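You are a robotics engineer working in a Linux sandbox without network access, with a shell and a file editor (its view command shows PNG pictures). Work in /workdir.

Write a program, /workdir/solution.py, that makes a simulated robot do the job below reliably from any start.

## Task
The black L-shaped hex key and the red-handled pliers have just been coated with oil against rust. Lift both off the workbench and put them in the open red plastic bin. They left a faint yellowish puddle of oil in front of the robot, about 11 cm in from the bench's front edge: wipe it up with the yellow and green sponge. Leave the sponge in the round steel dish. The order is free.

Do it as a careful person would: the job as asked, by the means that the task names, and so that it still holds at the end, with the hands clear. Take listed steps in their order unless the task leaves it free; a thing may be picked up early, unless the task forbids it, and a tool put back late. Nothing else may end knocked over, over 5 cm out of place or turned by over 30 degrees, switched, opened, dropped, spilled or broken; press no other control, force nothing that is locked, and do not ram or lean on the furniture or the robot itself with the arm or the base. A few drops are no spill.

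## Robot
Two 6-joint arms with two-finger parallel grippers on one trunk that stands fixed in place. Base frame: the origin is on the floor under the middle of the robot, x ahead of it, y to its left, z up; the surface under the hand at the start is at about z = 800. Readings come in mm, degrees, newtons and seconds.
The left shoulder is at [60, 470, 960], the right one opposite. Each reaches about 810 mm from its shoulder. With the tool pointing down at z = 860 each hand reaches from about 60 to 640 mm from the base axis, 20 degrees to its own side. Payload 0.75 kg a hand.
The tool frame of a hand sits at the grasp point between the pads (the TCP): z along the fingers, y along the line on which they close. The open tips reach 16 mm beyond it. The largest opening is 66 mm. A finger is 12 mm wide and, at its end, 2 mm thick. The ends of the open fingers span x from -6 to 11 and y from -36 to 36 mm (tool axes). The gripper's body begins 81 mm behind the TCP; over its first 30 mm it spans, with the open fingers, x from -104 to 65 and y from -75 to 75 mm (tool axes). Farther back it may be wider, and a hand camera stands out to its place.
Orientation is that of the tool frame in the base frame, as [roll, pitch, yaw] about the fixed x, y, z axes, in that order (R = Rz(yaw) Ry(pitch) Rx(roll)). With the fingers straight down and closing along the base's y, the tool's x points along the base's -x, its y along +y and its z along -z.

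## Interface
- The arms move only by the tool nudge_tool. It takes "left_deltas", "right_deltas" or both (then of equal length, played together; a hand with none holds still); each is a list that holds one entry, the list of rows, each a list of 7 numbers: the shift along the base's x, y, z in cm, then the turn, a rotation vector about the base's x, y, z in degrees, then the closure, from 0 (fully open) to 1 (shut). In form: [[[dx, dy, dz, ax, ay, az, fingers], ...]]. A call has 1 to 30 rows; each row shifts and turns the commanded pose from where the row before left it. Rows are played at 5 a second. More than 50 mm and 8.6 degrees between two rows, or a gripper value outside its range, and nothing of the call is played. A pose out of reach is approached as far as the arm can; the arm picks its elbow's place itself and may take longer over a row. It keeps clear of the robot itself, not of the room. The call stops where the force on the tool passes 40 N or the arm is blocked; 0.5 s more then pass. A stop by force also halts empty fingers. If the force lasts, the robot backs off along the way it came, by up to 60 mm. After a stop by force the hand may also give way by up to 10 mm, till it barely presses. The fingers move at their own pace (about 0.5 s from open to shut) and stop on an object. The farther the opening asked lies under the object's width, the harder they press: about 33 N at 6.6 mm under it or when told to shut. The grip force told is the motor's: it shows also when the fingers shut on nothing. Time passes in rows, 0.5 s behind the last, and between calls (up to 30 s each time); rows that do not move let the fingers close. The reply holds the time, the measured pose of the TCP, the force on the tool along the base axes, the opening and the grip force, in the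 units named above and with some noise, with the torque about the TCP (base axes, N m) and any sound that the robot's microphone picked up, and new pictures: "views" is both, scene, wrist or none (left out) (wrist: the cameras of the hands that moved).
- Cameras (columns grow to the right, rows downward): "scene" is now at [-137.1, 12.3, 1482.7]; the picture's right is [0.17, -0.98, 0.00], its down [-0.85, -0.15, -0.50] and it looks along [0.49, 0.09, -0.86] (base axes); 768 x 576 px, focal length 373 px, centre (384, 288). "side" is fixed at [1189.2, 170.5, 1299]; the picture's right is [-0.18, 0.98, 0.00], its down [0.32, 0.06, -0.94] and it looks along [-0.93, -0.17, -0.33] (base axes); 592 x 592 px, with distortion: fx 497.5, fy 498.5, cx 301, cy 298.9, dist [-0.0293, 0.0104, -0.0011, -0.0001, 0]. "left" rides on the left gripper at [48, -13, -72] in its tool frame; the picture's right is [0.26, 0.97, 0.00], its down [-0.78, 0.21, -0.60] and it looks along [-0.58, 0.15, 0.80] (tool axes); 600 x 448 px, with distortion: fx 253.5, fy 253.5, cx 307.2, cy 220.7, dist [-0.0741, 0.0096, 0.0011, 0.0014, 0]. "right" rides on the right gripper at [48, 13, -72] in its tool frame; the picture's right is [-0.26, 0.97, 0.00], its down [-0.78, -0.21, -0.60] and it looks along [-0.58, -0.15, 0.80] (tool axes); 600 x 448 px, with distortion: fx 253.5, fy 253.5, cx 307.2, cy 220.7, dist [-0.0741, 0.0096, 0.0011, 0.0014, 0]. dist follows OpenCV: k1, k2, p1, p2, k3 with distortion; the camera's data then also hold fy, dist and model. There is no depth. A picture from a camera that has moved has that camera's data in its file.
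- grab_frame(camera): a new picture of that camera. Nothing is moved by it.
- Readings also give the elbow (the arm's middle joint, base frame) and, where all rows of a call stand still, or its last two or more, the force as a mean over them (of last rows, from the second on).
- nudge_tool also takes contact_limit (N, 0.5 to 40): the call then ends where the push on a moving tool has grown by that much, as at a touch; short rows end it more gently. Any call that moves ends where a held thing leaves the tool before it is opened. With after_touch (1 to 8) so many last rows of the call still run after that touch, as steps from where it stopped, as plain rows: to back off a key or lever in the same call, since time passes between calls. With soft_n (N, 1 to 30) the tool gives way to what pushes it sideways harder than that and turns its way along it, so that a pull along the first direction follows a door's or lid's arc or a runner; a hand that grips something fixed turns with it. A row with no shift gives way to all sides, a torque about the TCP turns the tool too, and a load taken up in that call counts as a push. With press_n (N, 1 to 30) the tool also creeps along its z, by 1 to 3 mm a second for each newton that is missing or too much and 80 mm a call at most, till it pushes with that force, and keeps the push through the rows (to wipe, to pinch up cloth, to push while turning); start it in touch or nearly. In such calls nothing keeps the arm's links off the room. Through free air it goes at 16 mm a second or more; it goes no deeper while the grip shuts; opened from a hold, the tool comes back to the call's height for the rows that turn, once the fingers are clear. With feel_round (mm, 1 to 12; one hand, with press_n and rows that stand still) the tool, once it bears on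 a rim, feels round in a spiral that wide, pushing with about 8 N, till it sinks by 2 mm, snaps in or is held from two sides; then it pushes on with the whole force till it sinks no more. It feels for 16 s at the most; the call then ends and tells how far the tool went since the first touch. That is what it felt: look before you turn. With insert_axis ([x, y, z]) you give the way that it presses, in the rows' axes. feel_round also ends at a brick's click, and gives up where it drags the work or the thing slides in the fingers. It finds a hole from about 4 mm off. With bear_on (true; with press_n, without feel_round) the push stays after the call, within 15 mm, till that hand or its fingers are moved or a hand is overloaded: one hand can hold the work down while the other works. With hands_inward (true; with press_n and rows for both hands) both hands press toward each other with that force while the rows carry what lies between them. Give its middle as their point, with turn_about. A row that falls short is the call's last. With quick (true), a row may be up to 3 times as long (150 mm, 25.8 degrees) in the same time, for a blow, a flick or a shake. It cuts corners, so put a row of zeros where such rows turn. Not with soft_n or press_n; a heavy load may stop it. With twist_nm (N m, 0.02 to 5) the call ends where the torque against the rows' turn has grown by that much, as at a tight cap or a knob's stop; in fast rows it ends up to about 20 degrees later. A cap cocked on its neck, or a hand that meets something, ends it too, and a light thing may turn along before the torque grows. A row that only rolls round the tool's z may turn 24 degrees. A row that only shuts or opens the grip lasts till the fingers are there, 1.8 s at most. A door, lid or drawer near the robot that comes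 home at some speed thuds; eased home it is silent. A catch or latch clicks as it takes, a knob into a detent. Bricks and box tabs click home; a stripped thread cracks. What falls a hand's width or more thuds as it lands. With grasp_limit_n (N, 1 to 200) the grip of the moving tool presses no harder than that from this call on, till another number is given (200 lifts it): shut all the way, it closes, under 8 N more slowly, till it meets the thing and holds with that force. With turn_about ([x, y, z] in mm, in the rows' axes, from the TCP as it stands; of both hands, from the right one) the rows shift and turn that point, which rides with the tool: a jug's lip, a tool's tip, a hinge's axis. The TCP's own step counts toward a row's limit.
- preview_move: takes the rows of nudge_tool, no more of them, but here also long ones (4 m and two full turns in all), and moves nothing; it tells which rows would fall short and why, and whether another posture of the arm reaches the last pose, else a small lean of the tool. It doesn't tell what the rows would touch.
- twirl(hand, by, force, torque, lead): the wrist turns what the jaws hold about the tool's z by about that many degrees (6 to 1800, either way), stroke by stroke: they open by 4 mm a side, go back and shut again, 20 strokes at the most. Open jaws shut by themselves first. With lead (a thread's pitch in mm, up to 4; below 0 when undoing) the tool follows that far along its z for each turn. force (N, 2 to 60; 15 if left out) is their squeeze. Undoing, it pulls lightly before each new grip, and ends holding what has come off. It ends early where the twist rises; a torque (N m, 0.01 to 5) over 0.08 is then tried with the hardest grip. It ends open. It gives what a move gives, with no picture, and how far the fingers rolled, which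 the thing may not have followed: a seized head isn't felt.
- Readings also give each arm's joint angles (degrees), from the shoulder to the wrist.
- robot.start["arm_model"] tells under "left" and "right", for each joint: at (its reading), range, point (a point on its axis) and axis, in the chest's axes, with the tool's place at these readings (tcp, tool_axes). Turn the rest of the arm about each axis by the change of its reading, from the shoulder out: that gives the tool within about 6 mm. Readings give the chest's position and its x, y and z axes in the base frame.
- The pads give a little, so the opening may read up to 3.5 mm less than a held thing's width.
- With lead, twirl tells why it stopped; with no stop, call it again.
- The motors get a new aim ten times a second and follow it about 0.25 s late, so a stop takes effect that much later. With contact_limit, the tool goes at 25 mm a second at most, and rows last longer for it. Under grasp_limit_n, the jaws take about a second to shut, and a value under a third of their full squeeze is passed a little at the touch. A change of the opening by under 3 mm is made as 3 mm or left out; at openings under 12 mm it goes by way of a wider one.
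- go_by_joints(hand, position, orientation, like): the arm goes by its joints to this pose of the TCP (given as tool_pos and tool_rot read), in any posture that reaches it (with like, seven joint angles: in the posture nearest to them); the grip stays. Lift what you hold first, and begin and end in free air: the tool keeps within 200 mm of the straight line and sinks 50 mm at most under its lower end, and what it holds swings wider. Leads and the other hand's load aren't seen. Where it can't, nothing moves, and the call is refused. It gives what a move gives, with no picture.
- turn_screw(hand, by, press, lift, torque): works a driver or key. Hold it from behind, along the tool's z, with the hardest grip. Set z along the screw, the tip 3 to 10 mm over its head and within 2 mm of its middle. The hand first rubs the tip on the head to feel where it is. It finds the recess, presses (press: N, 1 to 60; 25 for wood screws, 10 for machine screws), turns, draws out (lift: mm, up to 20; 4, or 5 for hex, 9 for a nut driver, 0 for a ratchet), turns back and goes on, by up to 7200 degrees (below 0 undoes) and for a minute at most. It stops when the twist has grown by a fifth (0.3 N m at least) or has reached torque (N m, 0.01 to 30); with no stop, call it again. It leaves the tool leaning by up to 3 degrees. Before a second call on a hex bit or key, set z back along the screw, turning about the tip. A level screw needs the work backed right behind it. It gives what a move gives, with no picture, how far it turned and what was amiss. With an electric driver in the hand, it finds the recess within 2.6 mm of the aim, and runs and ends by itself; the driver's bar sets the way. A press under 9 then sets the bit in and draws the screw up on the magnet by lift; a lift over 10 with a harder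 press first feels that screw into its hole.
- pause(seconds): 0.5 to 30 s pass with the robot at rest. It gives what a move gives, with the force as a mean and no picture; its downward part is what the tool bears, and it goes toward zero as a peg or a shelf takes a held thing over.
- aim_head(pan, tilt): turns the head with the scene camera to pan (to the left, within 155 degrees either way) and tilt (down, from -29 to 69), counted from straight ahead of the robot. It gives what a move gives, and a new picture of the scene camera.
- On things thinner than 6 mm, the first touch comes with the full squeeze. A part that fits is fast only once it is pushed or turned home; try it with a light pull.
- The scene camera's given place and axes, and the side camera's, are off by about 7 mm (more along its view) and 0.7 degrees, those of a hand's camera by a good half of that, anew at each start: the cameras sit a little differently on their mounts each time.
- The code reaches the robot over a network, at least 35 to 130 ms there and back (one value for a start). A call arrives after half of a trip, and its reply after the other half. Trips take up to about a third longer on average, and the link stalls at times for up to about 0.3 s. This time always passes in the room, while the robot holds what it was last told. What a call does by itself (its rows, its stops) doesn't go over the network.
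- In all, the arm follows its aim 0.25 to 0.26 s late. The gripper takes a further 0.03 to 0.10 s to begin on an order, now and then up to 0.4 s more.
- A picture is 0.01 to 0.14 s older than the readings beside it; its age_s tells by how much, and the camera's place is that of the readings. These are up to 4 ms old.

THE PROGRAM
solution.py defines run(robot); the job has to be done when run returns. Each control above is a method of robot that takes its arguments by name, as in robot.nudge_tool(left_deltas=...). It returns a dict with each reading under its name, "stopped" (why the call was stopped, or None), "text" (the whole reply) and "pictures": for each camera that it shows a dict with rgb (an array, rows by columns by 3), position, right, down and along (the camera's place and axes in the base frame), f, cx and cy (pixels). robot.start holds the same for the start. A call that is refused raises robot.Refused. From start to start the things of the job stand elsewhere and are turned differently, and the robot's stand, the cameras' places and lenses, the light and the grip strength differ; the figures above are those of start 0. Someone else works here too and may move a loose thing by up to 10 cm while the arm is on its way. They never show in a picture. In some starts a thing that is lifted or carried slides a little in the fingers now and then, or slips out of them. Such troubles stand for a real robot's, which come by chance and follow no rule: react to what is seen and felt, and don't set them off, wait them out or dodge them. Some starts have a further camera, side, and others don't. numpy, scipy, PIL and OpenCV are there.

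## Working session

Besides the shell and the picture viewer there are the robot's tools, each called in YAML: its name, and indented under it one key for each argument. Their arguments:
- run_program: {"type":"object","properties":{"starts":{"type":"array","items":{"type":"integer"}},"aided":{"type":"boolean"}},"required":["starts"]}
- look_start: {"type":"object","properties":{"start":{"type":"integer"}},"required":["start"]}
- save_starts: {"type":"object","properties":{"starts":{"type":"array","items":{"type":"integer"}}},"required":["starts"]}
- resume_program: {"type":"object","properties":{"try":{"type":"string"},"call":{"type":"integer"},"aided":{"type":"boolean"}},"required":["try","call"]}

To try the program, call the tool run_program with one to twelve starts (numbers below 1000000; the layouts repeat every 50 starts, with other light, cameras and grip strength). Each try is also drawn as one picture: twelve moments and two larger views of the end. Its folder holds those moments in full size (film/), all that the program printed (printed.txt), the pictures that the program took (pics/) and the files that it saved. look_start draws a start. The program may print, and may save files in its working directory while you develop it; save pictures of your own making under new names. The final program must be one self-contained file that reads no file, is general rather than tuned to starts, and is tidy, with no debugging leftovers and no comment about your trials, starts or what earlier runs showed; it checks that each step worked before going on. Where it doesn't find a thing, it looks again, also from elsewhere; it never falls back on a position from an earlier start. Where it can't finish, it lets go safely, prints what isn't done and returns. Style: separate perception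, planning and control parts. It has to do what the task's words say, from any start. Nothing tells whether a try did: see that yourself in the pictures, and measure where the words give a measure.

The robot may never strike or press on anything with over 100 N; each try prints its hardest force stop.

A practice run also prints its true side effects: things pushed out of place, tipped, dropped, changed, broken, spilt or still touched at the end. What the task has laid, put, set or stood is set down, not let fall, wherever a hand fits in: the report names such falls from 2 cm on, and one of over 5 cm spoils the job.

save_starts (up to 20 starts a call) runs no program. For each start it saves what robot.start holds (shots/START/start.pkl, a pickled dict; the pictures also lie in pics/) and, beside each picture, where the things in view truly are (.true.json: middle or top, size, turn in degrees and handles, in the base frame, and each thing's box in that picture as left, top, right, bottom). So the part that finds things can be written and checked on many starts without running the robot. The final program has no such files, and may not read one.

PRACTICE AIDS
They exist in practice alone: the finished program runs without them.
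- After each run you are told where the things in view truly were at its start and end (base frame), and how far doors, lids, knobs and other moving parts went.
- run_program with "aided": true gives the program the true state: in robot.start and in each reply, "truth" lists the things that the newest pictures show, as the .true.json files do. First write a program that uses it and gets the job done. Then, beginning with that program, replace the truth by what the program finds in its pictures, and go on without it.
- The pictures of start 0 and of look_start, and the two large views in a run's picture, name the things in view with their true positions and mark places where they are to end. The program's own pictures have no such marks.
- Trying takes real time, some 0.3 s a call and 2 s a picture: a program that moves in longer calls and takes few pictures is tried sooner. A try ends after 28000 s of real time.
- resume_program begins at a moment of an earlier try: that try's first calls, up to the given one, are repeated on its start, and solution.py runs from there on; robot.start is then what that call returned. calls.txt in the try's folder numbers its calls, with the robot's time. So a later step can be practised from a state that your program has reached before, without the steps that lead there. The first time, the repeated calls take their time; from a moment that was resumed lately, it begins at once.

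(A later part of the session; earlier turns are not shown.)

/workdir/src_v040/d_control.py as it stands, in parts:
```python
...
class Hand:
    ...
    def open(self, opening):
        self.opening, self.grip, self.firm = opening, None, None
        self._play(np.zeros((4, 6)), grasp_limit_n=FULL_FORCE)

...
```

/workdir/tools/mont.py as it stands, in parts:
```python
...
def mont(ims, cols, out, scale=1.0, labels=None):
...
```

View /workdir/view/m2.png

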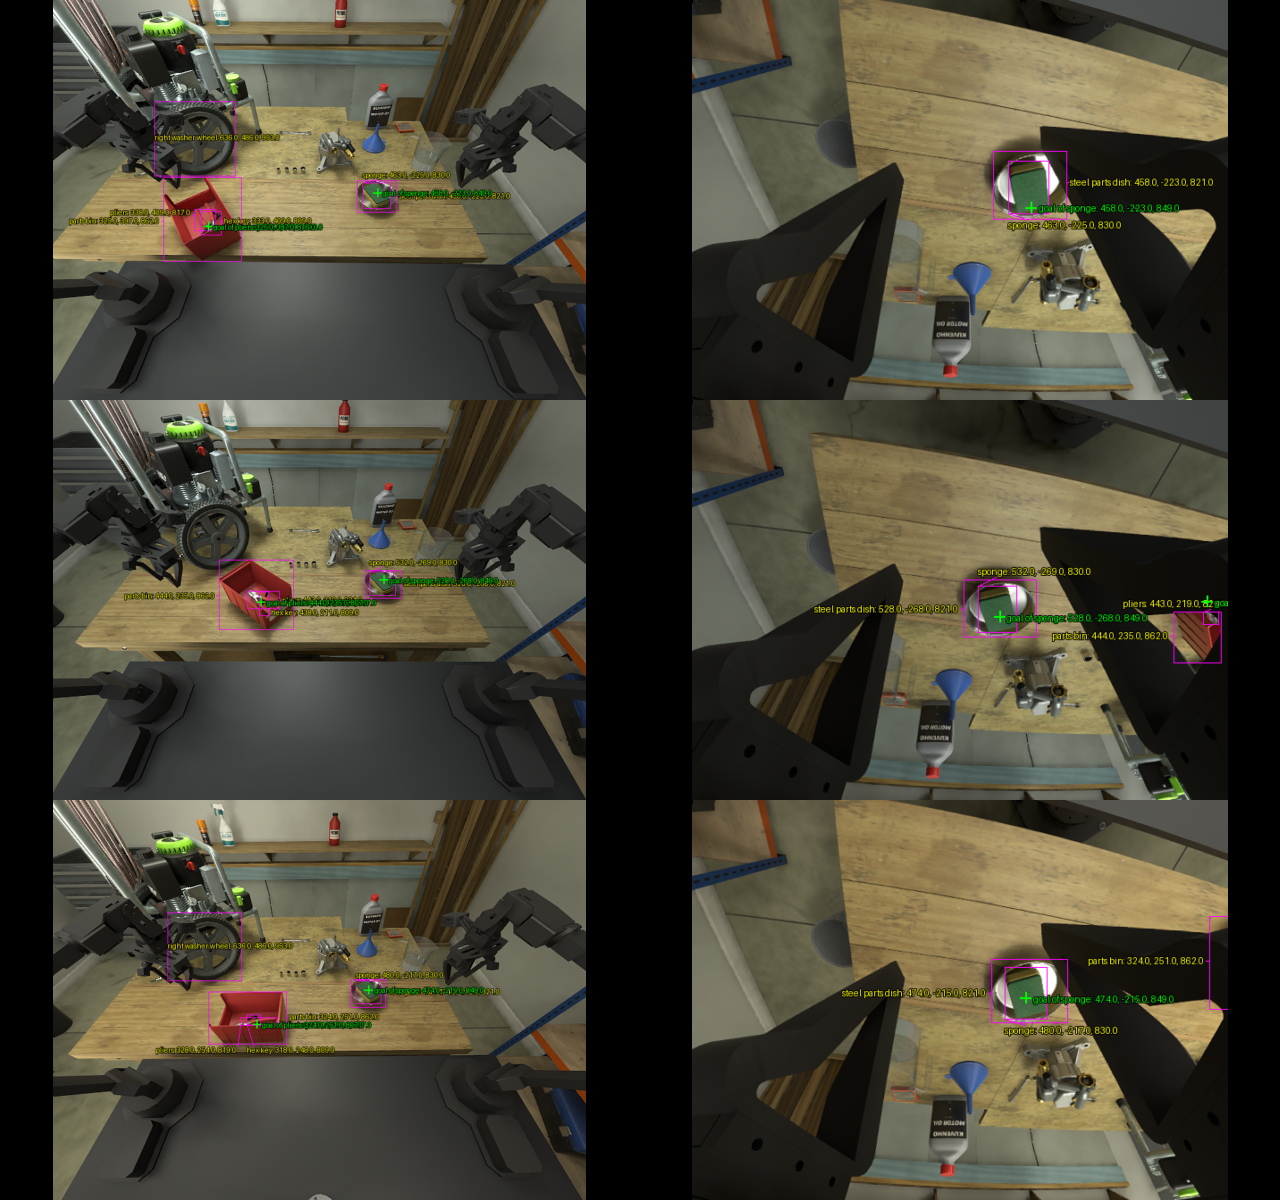

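run_program:
  starts: [35,36,37,38,39]

```text
start 35: the program ran to its end; ended at 468 s after 353 calls; force stops 0; side effects: none; picture: runs/041_start35/film.png
truly, at the start (base frame, mm): hex key middle [483.0, -11.0, 805.0], turned -10.0 degrees; parts bin middle [387.0, 224.0, 862.0], turned 179.0 degrees; pliers middle [401.0, -138.0, 808.0], turned 0.0 degrees; sponge middle [269.0, -338.0, 816.0]; steel parts dish middle [433.0, -295.0, 821.0], turned -88.0 degrees; right washer wheel middle [635.0, 387.0, 953.0], turned to 0.0 degrees (shut 0.0, open 360.0); hose coupler middle [693.0, 646.0, 1169.0], turned -135.0 degrees; new pump inlet nut middle [611.0, -157.0, 937.0], turned to -0.0 degrees (shut 0.0, open 360.0); dipstick middle [768.0, 437.0, 1101.0], turned -124.0 degrees; oil filler neck middle [780.0, 439.0, 1090.0], slid to -0.0 (shut 0.0, open 0.0); fuel tank middle [770.0, 528.0, 1192.0], slid to -0.0 (shut 0.0, open 0.0); pump bolt middle [595.0, 688.0, 806.0], turned -138.0 degrees; socket middle [678.0, 620.0, 817.0], turned -126.0 degrees; old pump inlet nut middle [766.0, 553.0, 876.0], turned to -0.0 degrees (shut 0.0, open 360.0)
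truly, at the end (base frame, mm): hex key middle [385.0, 223.0, 809.0], turned 119.0 degrees; parts bin middle [387.0, 224.0, 862.0], turned 179.0 degrees; pliers middle [397.0, 208.0, 821.0], turned 89.0 degrees; sponge middle [429.0, -283.0, 830.0]; steel parts dish middle [433.0, -295.0, 821.0], turned -88.0 degrees; right washer wheel middle [635.0, 387.0, 953.0], turned to 0.0 degrees (shut 0.0, open 360.0); new pump inlet nut middle [611.0, -157.0, 937.0], turned to -0.0 degrees (shut 0.0, open 360.0)
truly, parts that move: right washer wheel turns from 0 (shut) to 360 (open) degrees: 0 at the start, 0 to 0 on the way, 0 at the end; new pump inlet nut turns from 0 (shut) to 360 (open) degrees: -0 at the start, -0 to -0 on the way, -0 at the end; oil filler neck slides from 0 (shut) to 0 (open) mm: -0 at the start, -0 to -0 on the way, -0 at the end; fuel tank slides from 0 (shut) to 0 (open) mm: -0 at the start, -0 to -0 on the way, -0 at the end; old pump inlet nut turns from 0 (shut) to 360 (open) degrees: -0 at the start, -0 to -0 on the way, -0 at the end; new pump soap barb slides from 0 (shut) to 0 (open) mm: 0 at the start, 0 to 0 on the way, 0 at the end
Done.

start 36: the program ran to its end; ended at 579 s after 434 calls; force stops 0; side effects: none; picture: runs/041_start36/film.png
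truly, at the start (base frame, mm): hex key middle [506.0, 17.0, 805.0], turned 77.0 degrees; parts bin middle [337.0, 221.0, 862.0], turned -165.0 degrees; pliers middle [401.0, -138.0, 808.0], turned 0.0 degrees; sponge middle [323.0, -234.0, 816.0]; steel parts dish middle [490.0, -300.0, 821.0], turned -90.0 degrees; new pump inlet nut middle [611.0, -157.0, 937.0], turned to -0.0 degrees (shut 0.0, open 360.0); socket middle [615.0, 80.0, 813.0], turned -115.0 degrees; socket middle [619.0, 44.0, 813.0], turned -95.0 degrees; socket middle [615.0, 8.0, 813.0], turned -75.0 degrees
truly, at the end (base frame, mm): hex key middle [329.0, 228.0, 809.0], turned 120.0 degrees; parts bin middle [337.0, 221.0, 862.0], turned -165.0 degrees; pliers middle [327.0, 225.0, 820.0], turned -77.0 degrees; sponge middle [488.0, -301.0, 830.0]; steel parts dish middle [490.0, -300.0, 821.0], turned -90.0 degrees; right washer wheel middle [635.0, 387.0, 953.0], turned to 0.0 degrees (shut 0.0, open 360.0); new pump inlet nut middle [611.0, -157.0, 937.0], turned to -0.0 degrees (shut 0.0, open 360.0)
truly, parts that move: new pump inlet nut turns from 0 (shut) to 360 (open) degrees: -0 at the start, -0 to -0 on the way, -0 at the end; right washer wheel turns from 0 (shut) to 360 (open) degrees: 0 at the start, 0 to 0 on the way, 0 at the end; new pump soap barb slides from 0 (shut) to 0 (open) mm: 0 at the start, 0 to 0 on the way, 0 at the end
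Looking again: a finger landed on the sponge.
Looking again: something on the bench has moved.
Looking again: a finger landed on the sponge.
Done.

start 37: the program ran to its end; ended at 494 s after 356 calls; force stops 0; side effects: pliers was let fall 2 cm into its place; picture: runs/041_start37/film.png
truly, at the start (base frame, mm): hex key middle [445.0, 31.0, 805.0], turned 179.0 degrees; parts bin middle [400.0, 230.0, 862.0], turned 0.0 degrees; pliers middle [413.0, -79.0, 808.0], turned -5.0 degrees; sponge middle [327.0, -308.0, 816.0]; steel parts dish middle [474.0, -227.0, 821.0], turned 1.0 degrees; new pump inlet nut middle [611.0, -107.0, 937.0], turned to -0.0 degrees (shut 0.0, open 360.0); new pump soap barb middle [703.0, -184.0, 880.0], slid to 0.0 (shut 0.0, open 0.0); socket middle [615.0, 58.0, 813.0], turned -75.0 degrees; socket middle [619.0, 22.0, 813.0], turned -55.0 degrees
truly, at the end (base frame, mm): hex key middle [409.0, 227.0, 809.0], turned -61.0 degrees; parts bin middle [397.0, 234.0, 862.0], turned 1.0 degrees; pliers middle [403.0, 243.0, 821.0], turned 91.0 degrees; sponge middle [478.0, -225.0, 830.0]; steel parts dish middle [474.0, -227.0, 821.0], turned 1.0 degrees; right washer wheel middle [635.0, 437.0, 953.0], turned to 0.0 degrees (shut 0.0, open 360.0)
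truly, parts that move: new pump inlet nut turns from 0 (shut) to 360 (open) degrees: -0 at the start, -0 to -0 on the way, -0 at the end; new pump soap barb slides from 0 (shut) to 0 (open) mm: 0 at the start, 0 to 0 on the way, 0 at the end; right washer wheel turns from 0 (shut) to 360 (open) degrees: 0 at the start, 0 to 0 on the way, 0 at the end; oil filler neck slides from 0 (shut) to 0 (open) mm: -0 at the start, -0 to -0 on the way, -0 at the end
Done.

start 38: the program ran to its end; ended at 604 s after 422 calls; force stops 0; side effects: pliers was let fall 3 cm into its place; picture: runs/041_start38/film.png
truly, at the start (base frame, mm): hex key middle [505.0, -44.0, 805.0], turned 140.0 degrees; parts bin middle [374.0, 255.0, 862.0], turned 4.0 degrees; pliers middle [401.0, -138.0, 808.0], turned 0.0 degrees; sponge middle [366.0, -354.0, 816.0]; steel parts dish middle [507.0, -364.0, 821.0], turned 178.0 degrees; right washer wheel middle [636.0, 386.0, 953.0], turned to 0.0 degrees (shut 0.0, open 360.0); new pump inlet nut middle [611.0, -157.0, 937.0], turned to -0.0 degrees (shut 0.0, open 360.0); hose coupler middle [693.0, 646.0, 1169.0], turned -135.0 degrees; dipstick middle [768.0, 436.0, 1101.0], turned -124.0 degrees; oil filler neck middle [780.0, 439.0, 1090.0], slid to -0.0 (shut 0.0, open 0.0); fuel tank middle [770.0, 528.0, 1192.0], slid to -0.0 (shut 0.0, open 0.0); fuel cap middle [768.0, 525.0, 1272.0], turned -135.0 degrees; new pump soap barb middle [703.0, -235.0, 880.0], slid to 0.0 (shut 0.0, open 0.0); pump bolt middle [596.0, 688.0, 806.0], turned -138.0 degrees; socket middle [678.0, 620.0, 817.0], turned -126.0 degrees; engine switch middle [813.0, 400.0, 1220.0], turned to 0.0 degrees (shut 0.0, open 90.0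)
truly, at the end (base frame, mm): hex key middle [381.0, 220.0, 809.0], turned 167.0 degrees; parts bin middle [374.0, 255.0, 862.0], turned 4.0 degrees; pliers middle [366.0, 252.0, 814.0], turned 93.0 degrees; sponge middle [507.0, -365.0, 830.0]; steel parts dish middle [507.0, -364.0, 821.0], turned 178.0 degrees; right washer wheel middle [636.0, 386.0, 953.0], turned to 0.0 degrees (shut 0.0, open 360.0); new pump inlet nut middle [611.0, -157.0, 937.0], turned to -0.0 degrees (shut 0.0, open 360.0)
truly, parts that move: right washer wheel turns from 0 (shut) to 360 (open) degrees: 0 at the start, 0 to 0 on the way, 0 at the end; new pump inlet nut turns from 0 (shut) to 360 (open) degrees: -0 at the start, -0 to -0 on the way, -0 at the end; oil filler neck slides from 0 (shut) to 0 (open) mm: -0 at the start, -0 to -0 on the way, -0 at the end; fuel tank slides from 0 (shut) to 0 (open) mm: -0 at the start, -0 to -0 on the way, -0 at the end; new pump soap barb slides from 0 (shut) to 0 (open) mm: 0 at the start, 0 to 0 on the way, 0 at the end; engine switch turns from 0 (shut) to 90 (open) degrees: 0 at the start, 0 to 0 on the way, 0 at the end
Looking again: a close look showed the pliers elsewhere.
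Looking again: the pliers slid in the fingers.
Looking again: something on the bench has moved.
Done.

start 39: the program ran to its end; ended at 651 s after 482 calls; force stops 0; side effects: none; picture: runs/041_start39/film.png
truly, at the start (base frame, mm): hex key middle [549.0, 23.0, 805.0], turned -54.0 degrees; parts bin middle [395.0, 305.0, 862.0], turned 174.0 degrees; pliers middle [451.0, -88.0, 808.0], turned 0.0 degrees; sponge middle [310.0, -218.0, 816.0]; steel parts dish middle [477.0, -329.0, 821.0], turned -95.0 degrees; new pump inlet nut middle [661.0, -107.0, 937.0], turned to -0.0 degrees (shut 0.0, open 360.0)
truly, at the end (base frame, mm): hex key middle [428.0, 333.0, 809.0], turned -27.0 degrees; parts bin middle [395.0, 305.0, 862.0], turned 174.0 degrees; pliers middle [401.0, 301.0, 818.0], turned 82.0 degrees; sponge middle [479.0, -328.0, 830.0]; steel parts dish middle [477.0, -329.0, 821.0], turned -95.0 degrees; right washer wheel middle [686.0, 436.0, 953.0], turned to 0.0 degrees (shut 0.0, open 360.0)
truly, parts that move: new pump inlet nut turns from 0 (shut) to 360 (open) degrees: -0 at the start, -0 to -0 on the way, -0 at the end; right washer wheel turns from 0 (shut) to 360 (open) degrees: 0 at the start, 0 to 0 on the way, 0 at the end; new pump soap barb slides from 0 (shut) to 0 (open) mm: 0 at the start, 0 to 0 on the way, 0 at the end
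Looking again: a close look showed the pliers elsewhere.
Looking again: the pliers slid in the fingers.
Looking again: something on the bench has moved.
Looking again: something on the bench has moved.
Done.
```

```bash
cd /workdir; python tools/oilcheck.py 041_start3{5,6,7,8,9}; python - <<'P'
from PIL import Image
ims=[Image.open(f'runs/041_start{s}/film.png').crop((50,600,590,1000)) for s in (35,36,37,38,39)]
m=Image.new('RGB',(1620,800))
for i,im in enumerate(ims): m.paste(im,(540*(i%3),400*(i//3)))
m.save('view/m2.png')
P
```

```text
(no output)
```

View /workdir/view/m.png

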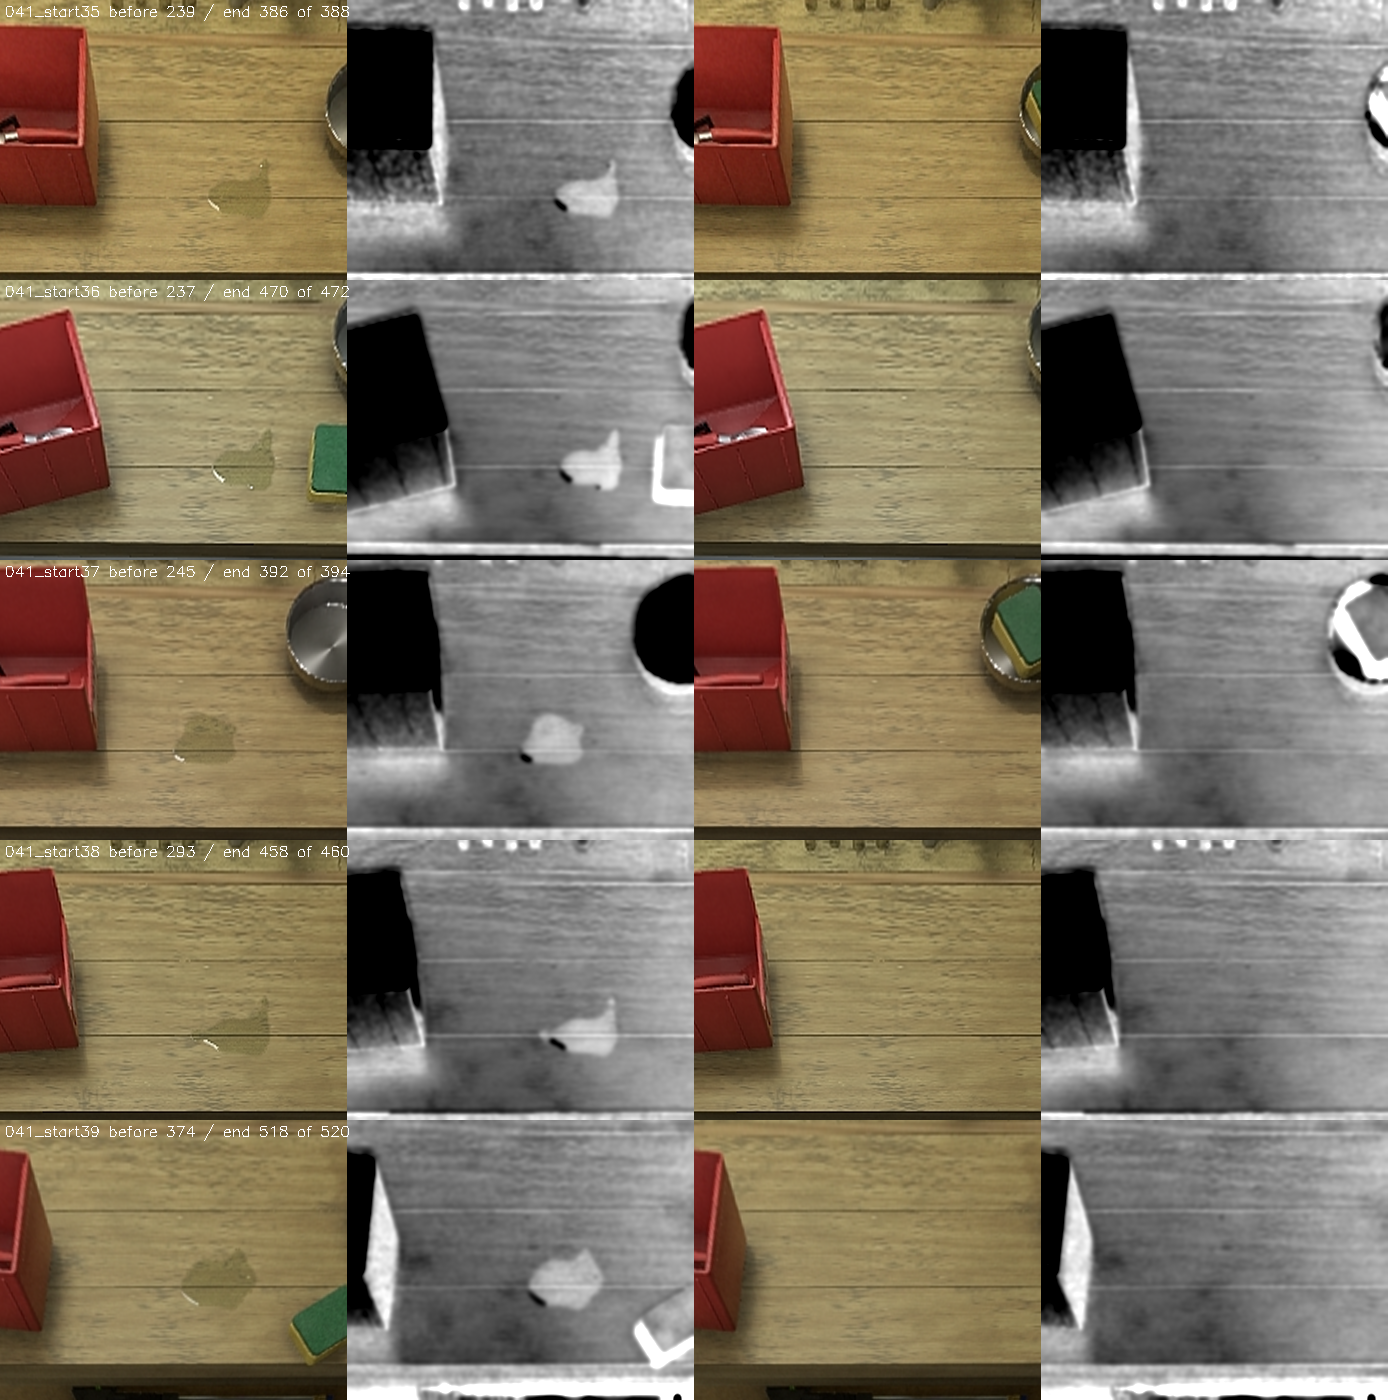

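View /workdir/view/m2.png

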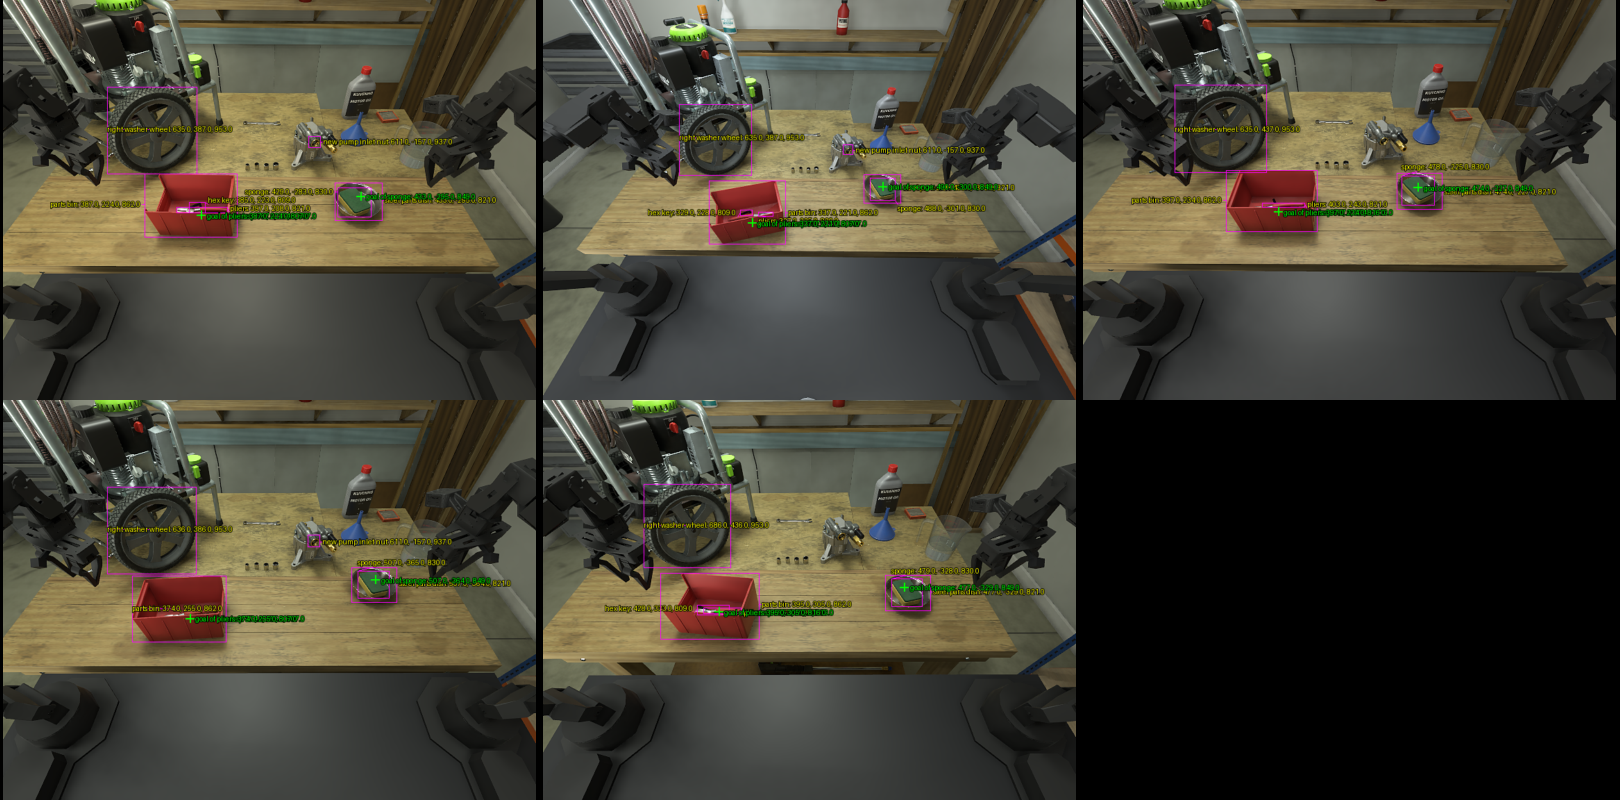

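```bash
cd /workdir; for s in 30 33; do ls runs/040_start$s/pics | grep scene.png | head -12 | tr '\n' ' '; echo; done; ls runs/040_start31/pics | grep scene.png | tr '\n' ' '; echo; sed -n 1,16p runs/040_start30/calls.txt | cut -c1-160; cat tools/mont.py
```

```text
000_scene.png 003_scene.png 004_scene.png 007_scene.png 008_scene.png 011_scene.png 014_scene.png 052_scene.png 071_scene.png 091_scene.png 127_scene.png 138_scene.png 
000_scene.png 004_scene.png 005_scene.png 008_scene.png 009_scene.png 013_scene.png 017_scene.png 059_scene.png 079_scene.png 101_scene.png 138_scene.png 149_scene.png 
000_scene.png 004_scene.png 005_scene.png 008_scene.png 009_scene.png 012_scene.png 056_scene.png 077_scene.png 096_scene.png 142_scene.png 146_scene.png 166_scene.png 204_scene.png 216_scene.png 236_scene.png 272_scene.png 290_scene.png 304_scene.png 305_scene.png 306_scene.png 308_scene.png 341_scene.png 348_scene.png 418_scene.png 429_scene.png 449_scene.png 450_scene.png 451_scene.png 
1 1.6 s nudge_tool
2 3.1 s nudge_tool
3 4.4 s aim_head
4 4.5 s grab_frame
5 5.3 s nudge_tool
6 6.5 s nudge_tool
7 7.2 s grab_frame
8 10.0 s grab_frame
9 21.8 s nudge_tool
10 21.9 s grab_frame
11 32.4 s nudge_tool
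12 32.5 s grab_frame
13 36.7 s nudge_tool
14 38.3 s nudge_tool
15 39.3 s nudge_tool
16 40.4 s nudge_tool
import sys, cv2, numpy as np
def mont(ims, cols, out, scale=1.0, labels=None):
    h=max(i.shape[0] for i in ims); w=max(i.shape[1] for i in ims)
    rows=(len(ims)+cols-1)//cols
    M=np.zeros((rows*h,cols*w,3),np.uint8)
    for k,i in enumerate(ims):
        i=i.copy()
        if labels is not None: cv2.putText(i,str(labels[k]),(5,22),0,0.7,(0,255,255),2)
        M[k//cols*h:k//cols*h+i.shape[0],k%cols*w:k%cols*w+i.shape[1]]=i
    if scale!=1: M=cv2.resize(M,None,fx=scale,fy=scale,interpolation=cv2.INTER_AREA if scale<1 else cv2.INTER_CUBIC)
    cv2.imwrite(out,M)
if __name__=='__main__':
    out=sys.argv[1]; cols=int(sys.argv[2]); sc=float(sys.argv[3])
    fs=sys.argv[4:]
    mont([cv2.imread(f) for f in fs],cols,out,sc,[f.split('/')[-1][:-4] for f in fs])
```

```bash
cd /workdir; a=runs/040_start30/pics; b=runs/040_start33/pics; c=runs/040_start31/pics; python - <<'P'
import sys; sys.path.insert(0,'/workdir/tools')
from mont import mont
import cv2
fs=[('30',n) for n in ('008','011','014')]+[('33',n) for n in ('009','013','017')]+[('31',n) for n in ('096','142','146')]
ims=[cv2.imread(f'/workdir/runs/040_start{s}/pics/{n}_scene.png')[100:420,120:640] for s,n in fs]
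mont(ims,3,'/workdir/view/m.png',1.0,[f'{s}:{n}' for s,n in fs])
P
ls runs/040_start31/pics | grep png | sed -n '1,60p' | tr '\n' ' '; sed -n 100,125p runs/040_start31/calls.txt | tr '\n' ';'
```

```text
000_left.png 000_right.png 000_scene.png 000_side.png 004_scene.png 005_scene.png 006_left.png 007_right.png 008_scene.png 009_scene.png 012_scene.png 013_left.png 026_left.png 031_left.png 056_scene.png 057_left.png 077_scene.png 092_left.png 096_scene.png 097_left.png 109_left.png 114_left.png 142_scene.png 146_scene.png 147_left.png 158_left.png 166_scene.png 167_right.png 174_right.png 179_right.png 204_scene.png 205_right.png 216_scene.png 236_scene.png 237_left.png 246_left.png 251_left.png 272_scene.png 273_left.png 290_scene.png 299_left.png 302_left.png 304_scene.png 305_scene.png 306_scene.png 308_scene.png 309_right.png 314_right.png 319_right.png 325_right.png 329_right.png 341_scene.png 342_right.png 348_scene.png 418_scene.png 419_right.png 429_scene.png 443_right.png 445_right.png 446_right.png 100 135.8 s nudge_tool;101 136.8 s nudge_tool;102 137.5 s nudge_tool;103 139.1 s nudge_tool;104 140.4 s nudge_tool;105 141.4 s nudge_tool;106 142.3 s nudge_tool;107 143.3 s nudge_tool;108 144.2 s nudge_tool;109 145.2 s nudge_tool;110 146.0 s nudge_tool;111 147.8 s nudge_tool;112 149.6 s nudge_tool;113 150.7 s nudge_tool;114 151.7 s nudge_tool;115 152.7 s nudge_tool;116 153.6 s nudge_tool;117 155.3 s nudge_tool;118 161.9 s nudge_tool;119 163.7 s nudge_tool;120 163.7 s grab_frame;121 176.0 s nudge_tool;122 177.7 s nudge_tool;123 177.8 s grab_frame;124 181.2 s nudge_tool;125 183.2 s nudge_tool;
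```

View /workdir/view/m.png

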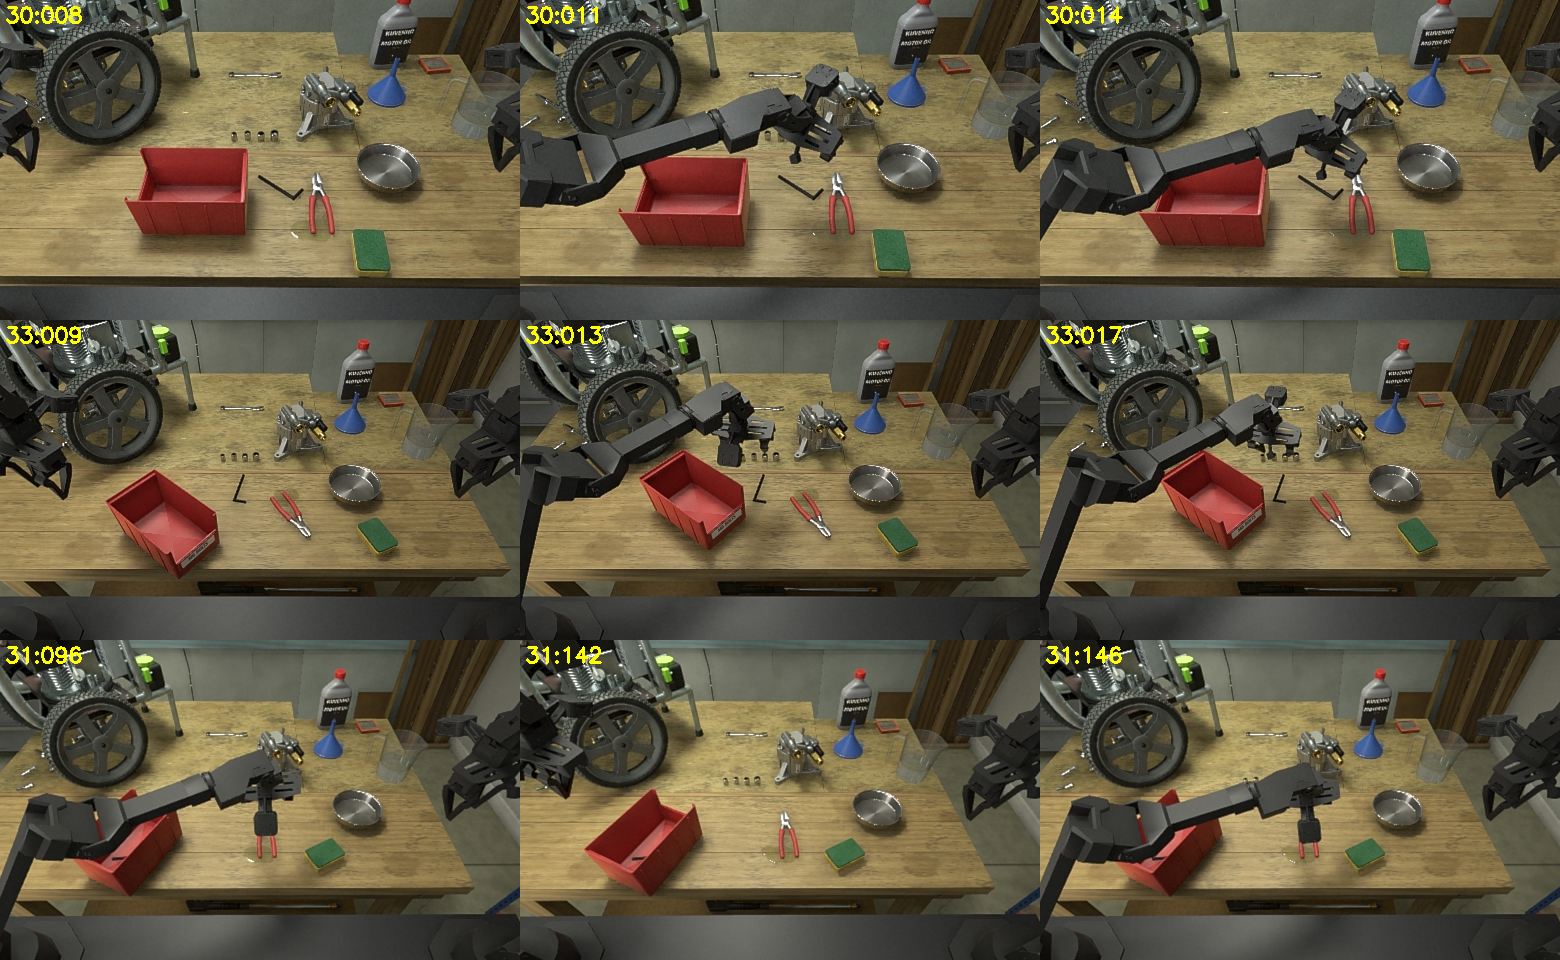

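run_program:
  starts: [40,41,42,43,44]

```text
start 40: the program ran to its end; ended at 521 s after 397 calls; force stops 0; side effects: pliers was let fall 2 cm into its place; picture: runs/042_start40/film.png
truly, at the start (base frame, mm): hex key middle [423.0, -35.0, 805.0], turned 15.0 degrees; parts bin middle [319.0, 215.0, 862.0], turned 129.0 degrees; pliers middle [401.0, -138.0, 808.0], turned 0.0 degrees; sponge middle [292.0, -331.0, 816.0]; steel parts dish middle [467.0, -396.0, 821.0], turned 85.0 degrees; right washer wheel middle [636.0, 386.0, 953.0], turned to 0.0 degrees (shut 0.0, open 360.0); hose coupler middle [693.0, 646.0, 1169.0], turned -135.0 degrees; dipstick middle [768.0, 436.0, 1101.0], turned -124.0 degrees; fuel tank middle [770.0, 528.0, 1192.0], slid to -0.0 (shut 0.0, open 0.0); oil filler neck middle [780.0, 439.0, 1090.0], slid to -0.0 (shut 0.0, open 0.0); fuel cap middle [768.0, 525.0, 1272.0], turned -135.0 degrees; new pump inlet nut middle [611.0, -157.0, 937.0], turned to -0.0 degrees (shut 0.0, open 360.0); engine switch middle [813.0, 400.0, 1220.0], turned to 0.0 degrees (shut 0.0, open 90.0); pump bolt middle [596.0, 688.0, 806.0], turned -138.0 degrees; socket middle [678.0, 620.0, 817.0], turned -126.0 degrees
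truly, at the end (base frame, mm): hex key middle [316.0, 235.0, 809.0], turned 69.0 degrees; parts bin middle [319.0, 215.0, 862.0], turned 130.0 degrees; pliers middle [311.0, 197.0, 817.0], turned 39.0 degrees; sponge middle [468.0, -398.0, 830.0]; steel parts dish middle [467.0, -396.0, 821.0], turned 85.0 degrees; right washer wheel middle [636.0, 386.0, 953.0], turned to 0.0 degrees (shut 0.0, open 360.0); new pump inlet nut middle [611.0, -157.0, 937.0], turned to -0.0 degrees (shut 0.0, open 360.0)
truly, parts that move: right washer wheel turns from 0 (shut) to 360 (open) degrees: 0 at the start, 0 to 0 on the way, 0 at the end; fuel tank slides from 0 (shut) to 0 (open) mm: -0 at the start, -0 to -0 on the way, -0 at the end; oil filler neck slides from 0 (shut) to 0 (open) mm: -0 at the start, -0 to -0 on the way, -0 at the end; new pump inlet nut turns from 0 (shut) to 360 (open) degrees: -0 at the start, -0 to -0 on the way, -0 at the end; engine switch turns from 0 (shut) to 90 (open) degrees: 0 at the start, 0 to 0 on the way, 0 at the end; new pump soap barb slides from 0 (shut) to 0 (open) mm: 0 at the start, 0 to 0 on the way, 0 at the end
Looking again: a close look showed the pliers elsewhere.
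Looking again: a finger landed on the sponge.
Done.

start 41: the program ran to its end; ended at 455 s after 342 calls; force stops 0; side effects: none; picture: runs/042_start41/film.png
truly, at the start (base frame, mm): hex key middle [468.0, 23.0, 805.0], turned -143.0 degrees; parts bin middle [314.0, 244.0, 862.0], turned -51.0 degrees; pliers middle [401.0, -88.0, 808.0], turned 0.0 degrees; sponge middle [273.0, -209.0, 816.0]; steel parts dish middle [460.0, -241.0, 821.0], turned -8.0 degrees; new pump inlet nut middle [611.0, -107.0, 937.0], turned to -0.0 degrees (shut 0.0, open 360.0)
truly, at the end (base frame, mm): hex key middle [329.0, 249.0, 809.0], turned -114.0 degrees; parts bin middle [313.0, 245.0, 862.0], turned -51.0 degrees; pliers middle [322.0, 245.0, 817.0], turned 37.0 degrees; sponge middle [460.0, -243.0, 830.0]; steel parts dish middle [460.0, -241.0, 821.0], turned -7.0 degrees; right washer wheel middle [635.0, 437.0, 953.0], turned to 0.0 degrees (shut 0.0, open 360.0)
truly, parts that move: new pump inlet nut turns from 0 (shut) to 360 (open) degrees: -0 at the start, -0 to -0 on the way, -0 at the end; right washer wheel turns from 0 (shut) to 360 (open) degrees: 0 at the start, 0 to 0 on the way, 0 at the end; new pump soap barb slides from 0 (shut) to 0 (open) mm: 0 at the start, 0 to 0 on the way, 0 at the end
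Done.

start 42: the program ran to its end; ended at 535 s after 383 calls; force stops 3, the hardest at 40 N; side effects: none; picture: runs/042_start42/film.png
truly, at the start (base frame, mm): hex key middle [545.0, 52.0, 805.0], turned -62.0 degrees; parts bin middle [356.0, 114.0, 862.0], turned -164.0 degrees; pliers middle [451.0, -138.0, 808.0], turned 0.0 degrees; sponge middle [428.0, -228.0, 816.0]; steel parts dish middle [460.0, -407.0, 821.0], turned 69.0 degrees; new pump inlet nut middle [661.0, -157.0, 937.0], turned to -0.0 degrees (shut 0.0, open 360.0)
truly, at the end (base frame, mm): hex key middle [366.0, 122.0, 809.0], turned -43.0 degrees; parts bin middle [355.0, 115.0, 862.0], turned -165.0 degrees; pliers middle [366.0, 118.0, 817.0], turned 108.0 degrees; sponge middle [461.0, -412.0, 830.0]; steel parts dish middle [460.0, -407.0, 821.0], turned 69.0 degrees; right washer wheel middle [685.0, 387.0, 953.0], turned to 0.0 degrees (shut 0.0, open 360.0)
truly, parts that move: new pump inlet nut turns from 0 (shut) to 360 (open) degrees: -0 at the start, -0 to -0 on the way, -0 at the end; right washer wheel turns from 0 (shut) to 360 (open) degrees: 0 at the start, 0 to 0 on the way, 0 at the end; oil filler neck slides from 0 (shut) to 0 (open) mm: -0 at the start, -0 to -0 on the way, -0 at the end; new pump soap barb slides from 0 (shut) to 0 (open) mm: 0 at the start, 0 to 0 on the way, 0 at the end
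Looking again: a close look showed the pliers elsewhere.
Done.

start 43: the program ran to its end; ended at 470 s after 382 calls; force stops 0; side effects: pliers was let fall 2 cm into its place; picture: runs/042_start43/film.png
truly, at the start (base frame, mm): hex key middle [590.0, 93.0, 805.0], turned 166.0 degrees; parts bin middle [363.0, 250.0, 862.0], turned 112.0 degrees; pliers middle [448.0, -87.0, 808.0], turned -179.0 degrees; sponge middle [391.0, -291.0, 816.0]; steel parts dish middle [540.0, -250.0, 821.0], turned -90.0 degrees; hose coupler middle [743.0, 696.0, 1169.0], turned -135.0 degrees; new pump inlet nut middle [661.0, -107.0, 937.0], turned to -0.0 degrees (shut 0.0, open 360.0); pump bolt middle [645.0, 738.0, 806.0], turned -138.0 degrees; right washer wheel middle [685.0, 437.0, 953.0], turned to 0.0 degrees (shut 0.0, open 360.0)
truly, at the end (base frame, mm): hex key middle [342.0, 211.0, 809.0], turned 110.0 degrees; parts bin middle [363.0, 250.0, 862.0], turned 112.0 degrees; pliers middle [356.0, 236.0, 816.0], turned 22.0 degrees; sponge middle [542.0, -246.0, 830.0]; steel parts dish middle [540.0, -250.0, 821.0], turned -90.0 degrees
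truly, parts that move: new pump inlet nut turns from 0 (shut) to 360 (open) degrees: -0 at the start, -0 to -0 on the way, -0 at the end; right washer wheel turns from 0 (shut) to 360 (open) degrees: 0 at the start, 0 to 0 on the way, 0 at the end; new pump soap barb slides from 0 (shut) to 0 (open) mm: 0 at the start, 0 to 0 on the way, 0 at the end; oil filler neck slides from 0 (shut) to 0 (open) mm: -0 at the start, -0 to -0 on the way, -0 at the end
Looking again: a close look showed the hex key elsewhere.
Done.

start 44: the program ran to its end; ended at 450 s after 361 calls; force stops 0; side effects: none; picture: runs/042_start44/film.png
truly, at the start (base frame, mm): hex key middle [466.0, 36.0, 805.0], turned -180.0 degrees; parts bin middle [365.0, 287.0, 862.0], turned -21.0 degrees; pliers middle [437.0, -63.0, 808.0], turned -179.0 degrees; sponge middle [330.0, -283.0, 816.0]; steel parts dish middle [487.0, -270.0, 821.0], turned 99.0 degrees; new pump inlet nut middle [661.0, -107.0, 937.0], turned to -0.0 degrees (shut 0.0, open 360.0)
truly, at the end (base frame, mm): hex key middle [362.0, 304.0, 809.0], turned 100.0 degrees; parts bin middle [365.0, 287.0, 862.0], turned -21.0 degrees; pliers middle [358.0, 304.0, 817.0], turned -113.0 degrees; sponge middle [489.0, -270.0, 830.0]; steel parts dish middle [487.0, -270.0, 821.0], turned 99.0 degrees; right washer wheel middle [685.0, 437.0, 953.0], turned to 0.0 degrees (shut 0.0, open 360.0)
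truly, parts that move: new pump inlet nut turns from 0 (shut) to 360 (open) degrees: -0 at the start, -0 to -0 on the way, -0 at the end; right washer wheel turns from 0 (shut) to 360 (open) degrees: 0 at the start, 0 to 0 on the way, 0 at the end; new pump soap barb slides from 0 (shut) to 0 (open) mm: 0 at the start, 0 to 0 on the way, 0 at the end
Done.
```

```bash
cd /workdir; python tools/oilcheck.py 042_start4{0,1,2,3,4}; python - <<'P'
from PIL import Image
ims=[Image.open(f'runs/042_start{s}/film.png').crop((50,600,590,1000)) for s in (40,41,42,43,44)]
m=Image.new('RGB',(1620,800))
for i,im in enumerate(ims): m.paste(im,(540*(i%3),400*(i//3)))
m.save('view/m2.png')
P
```

```text
(no output)
```

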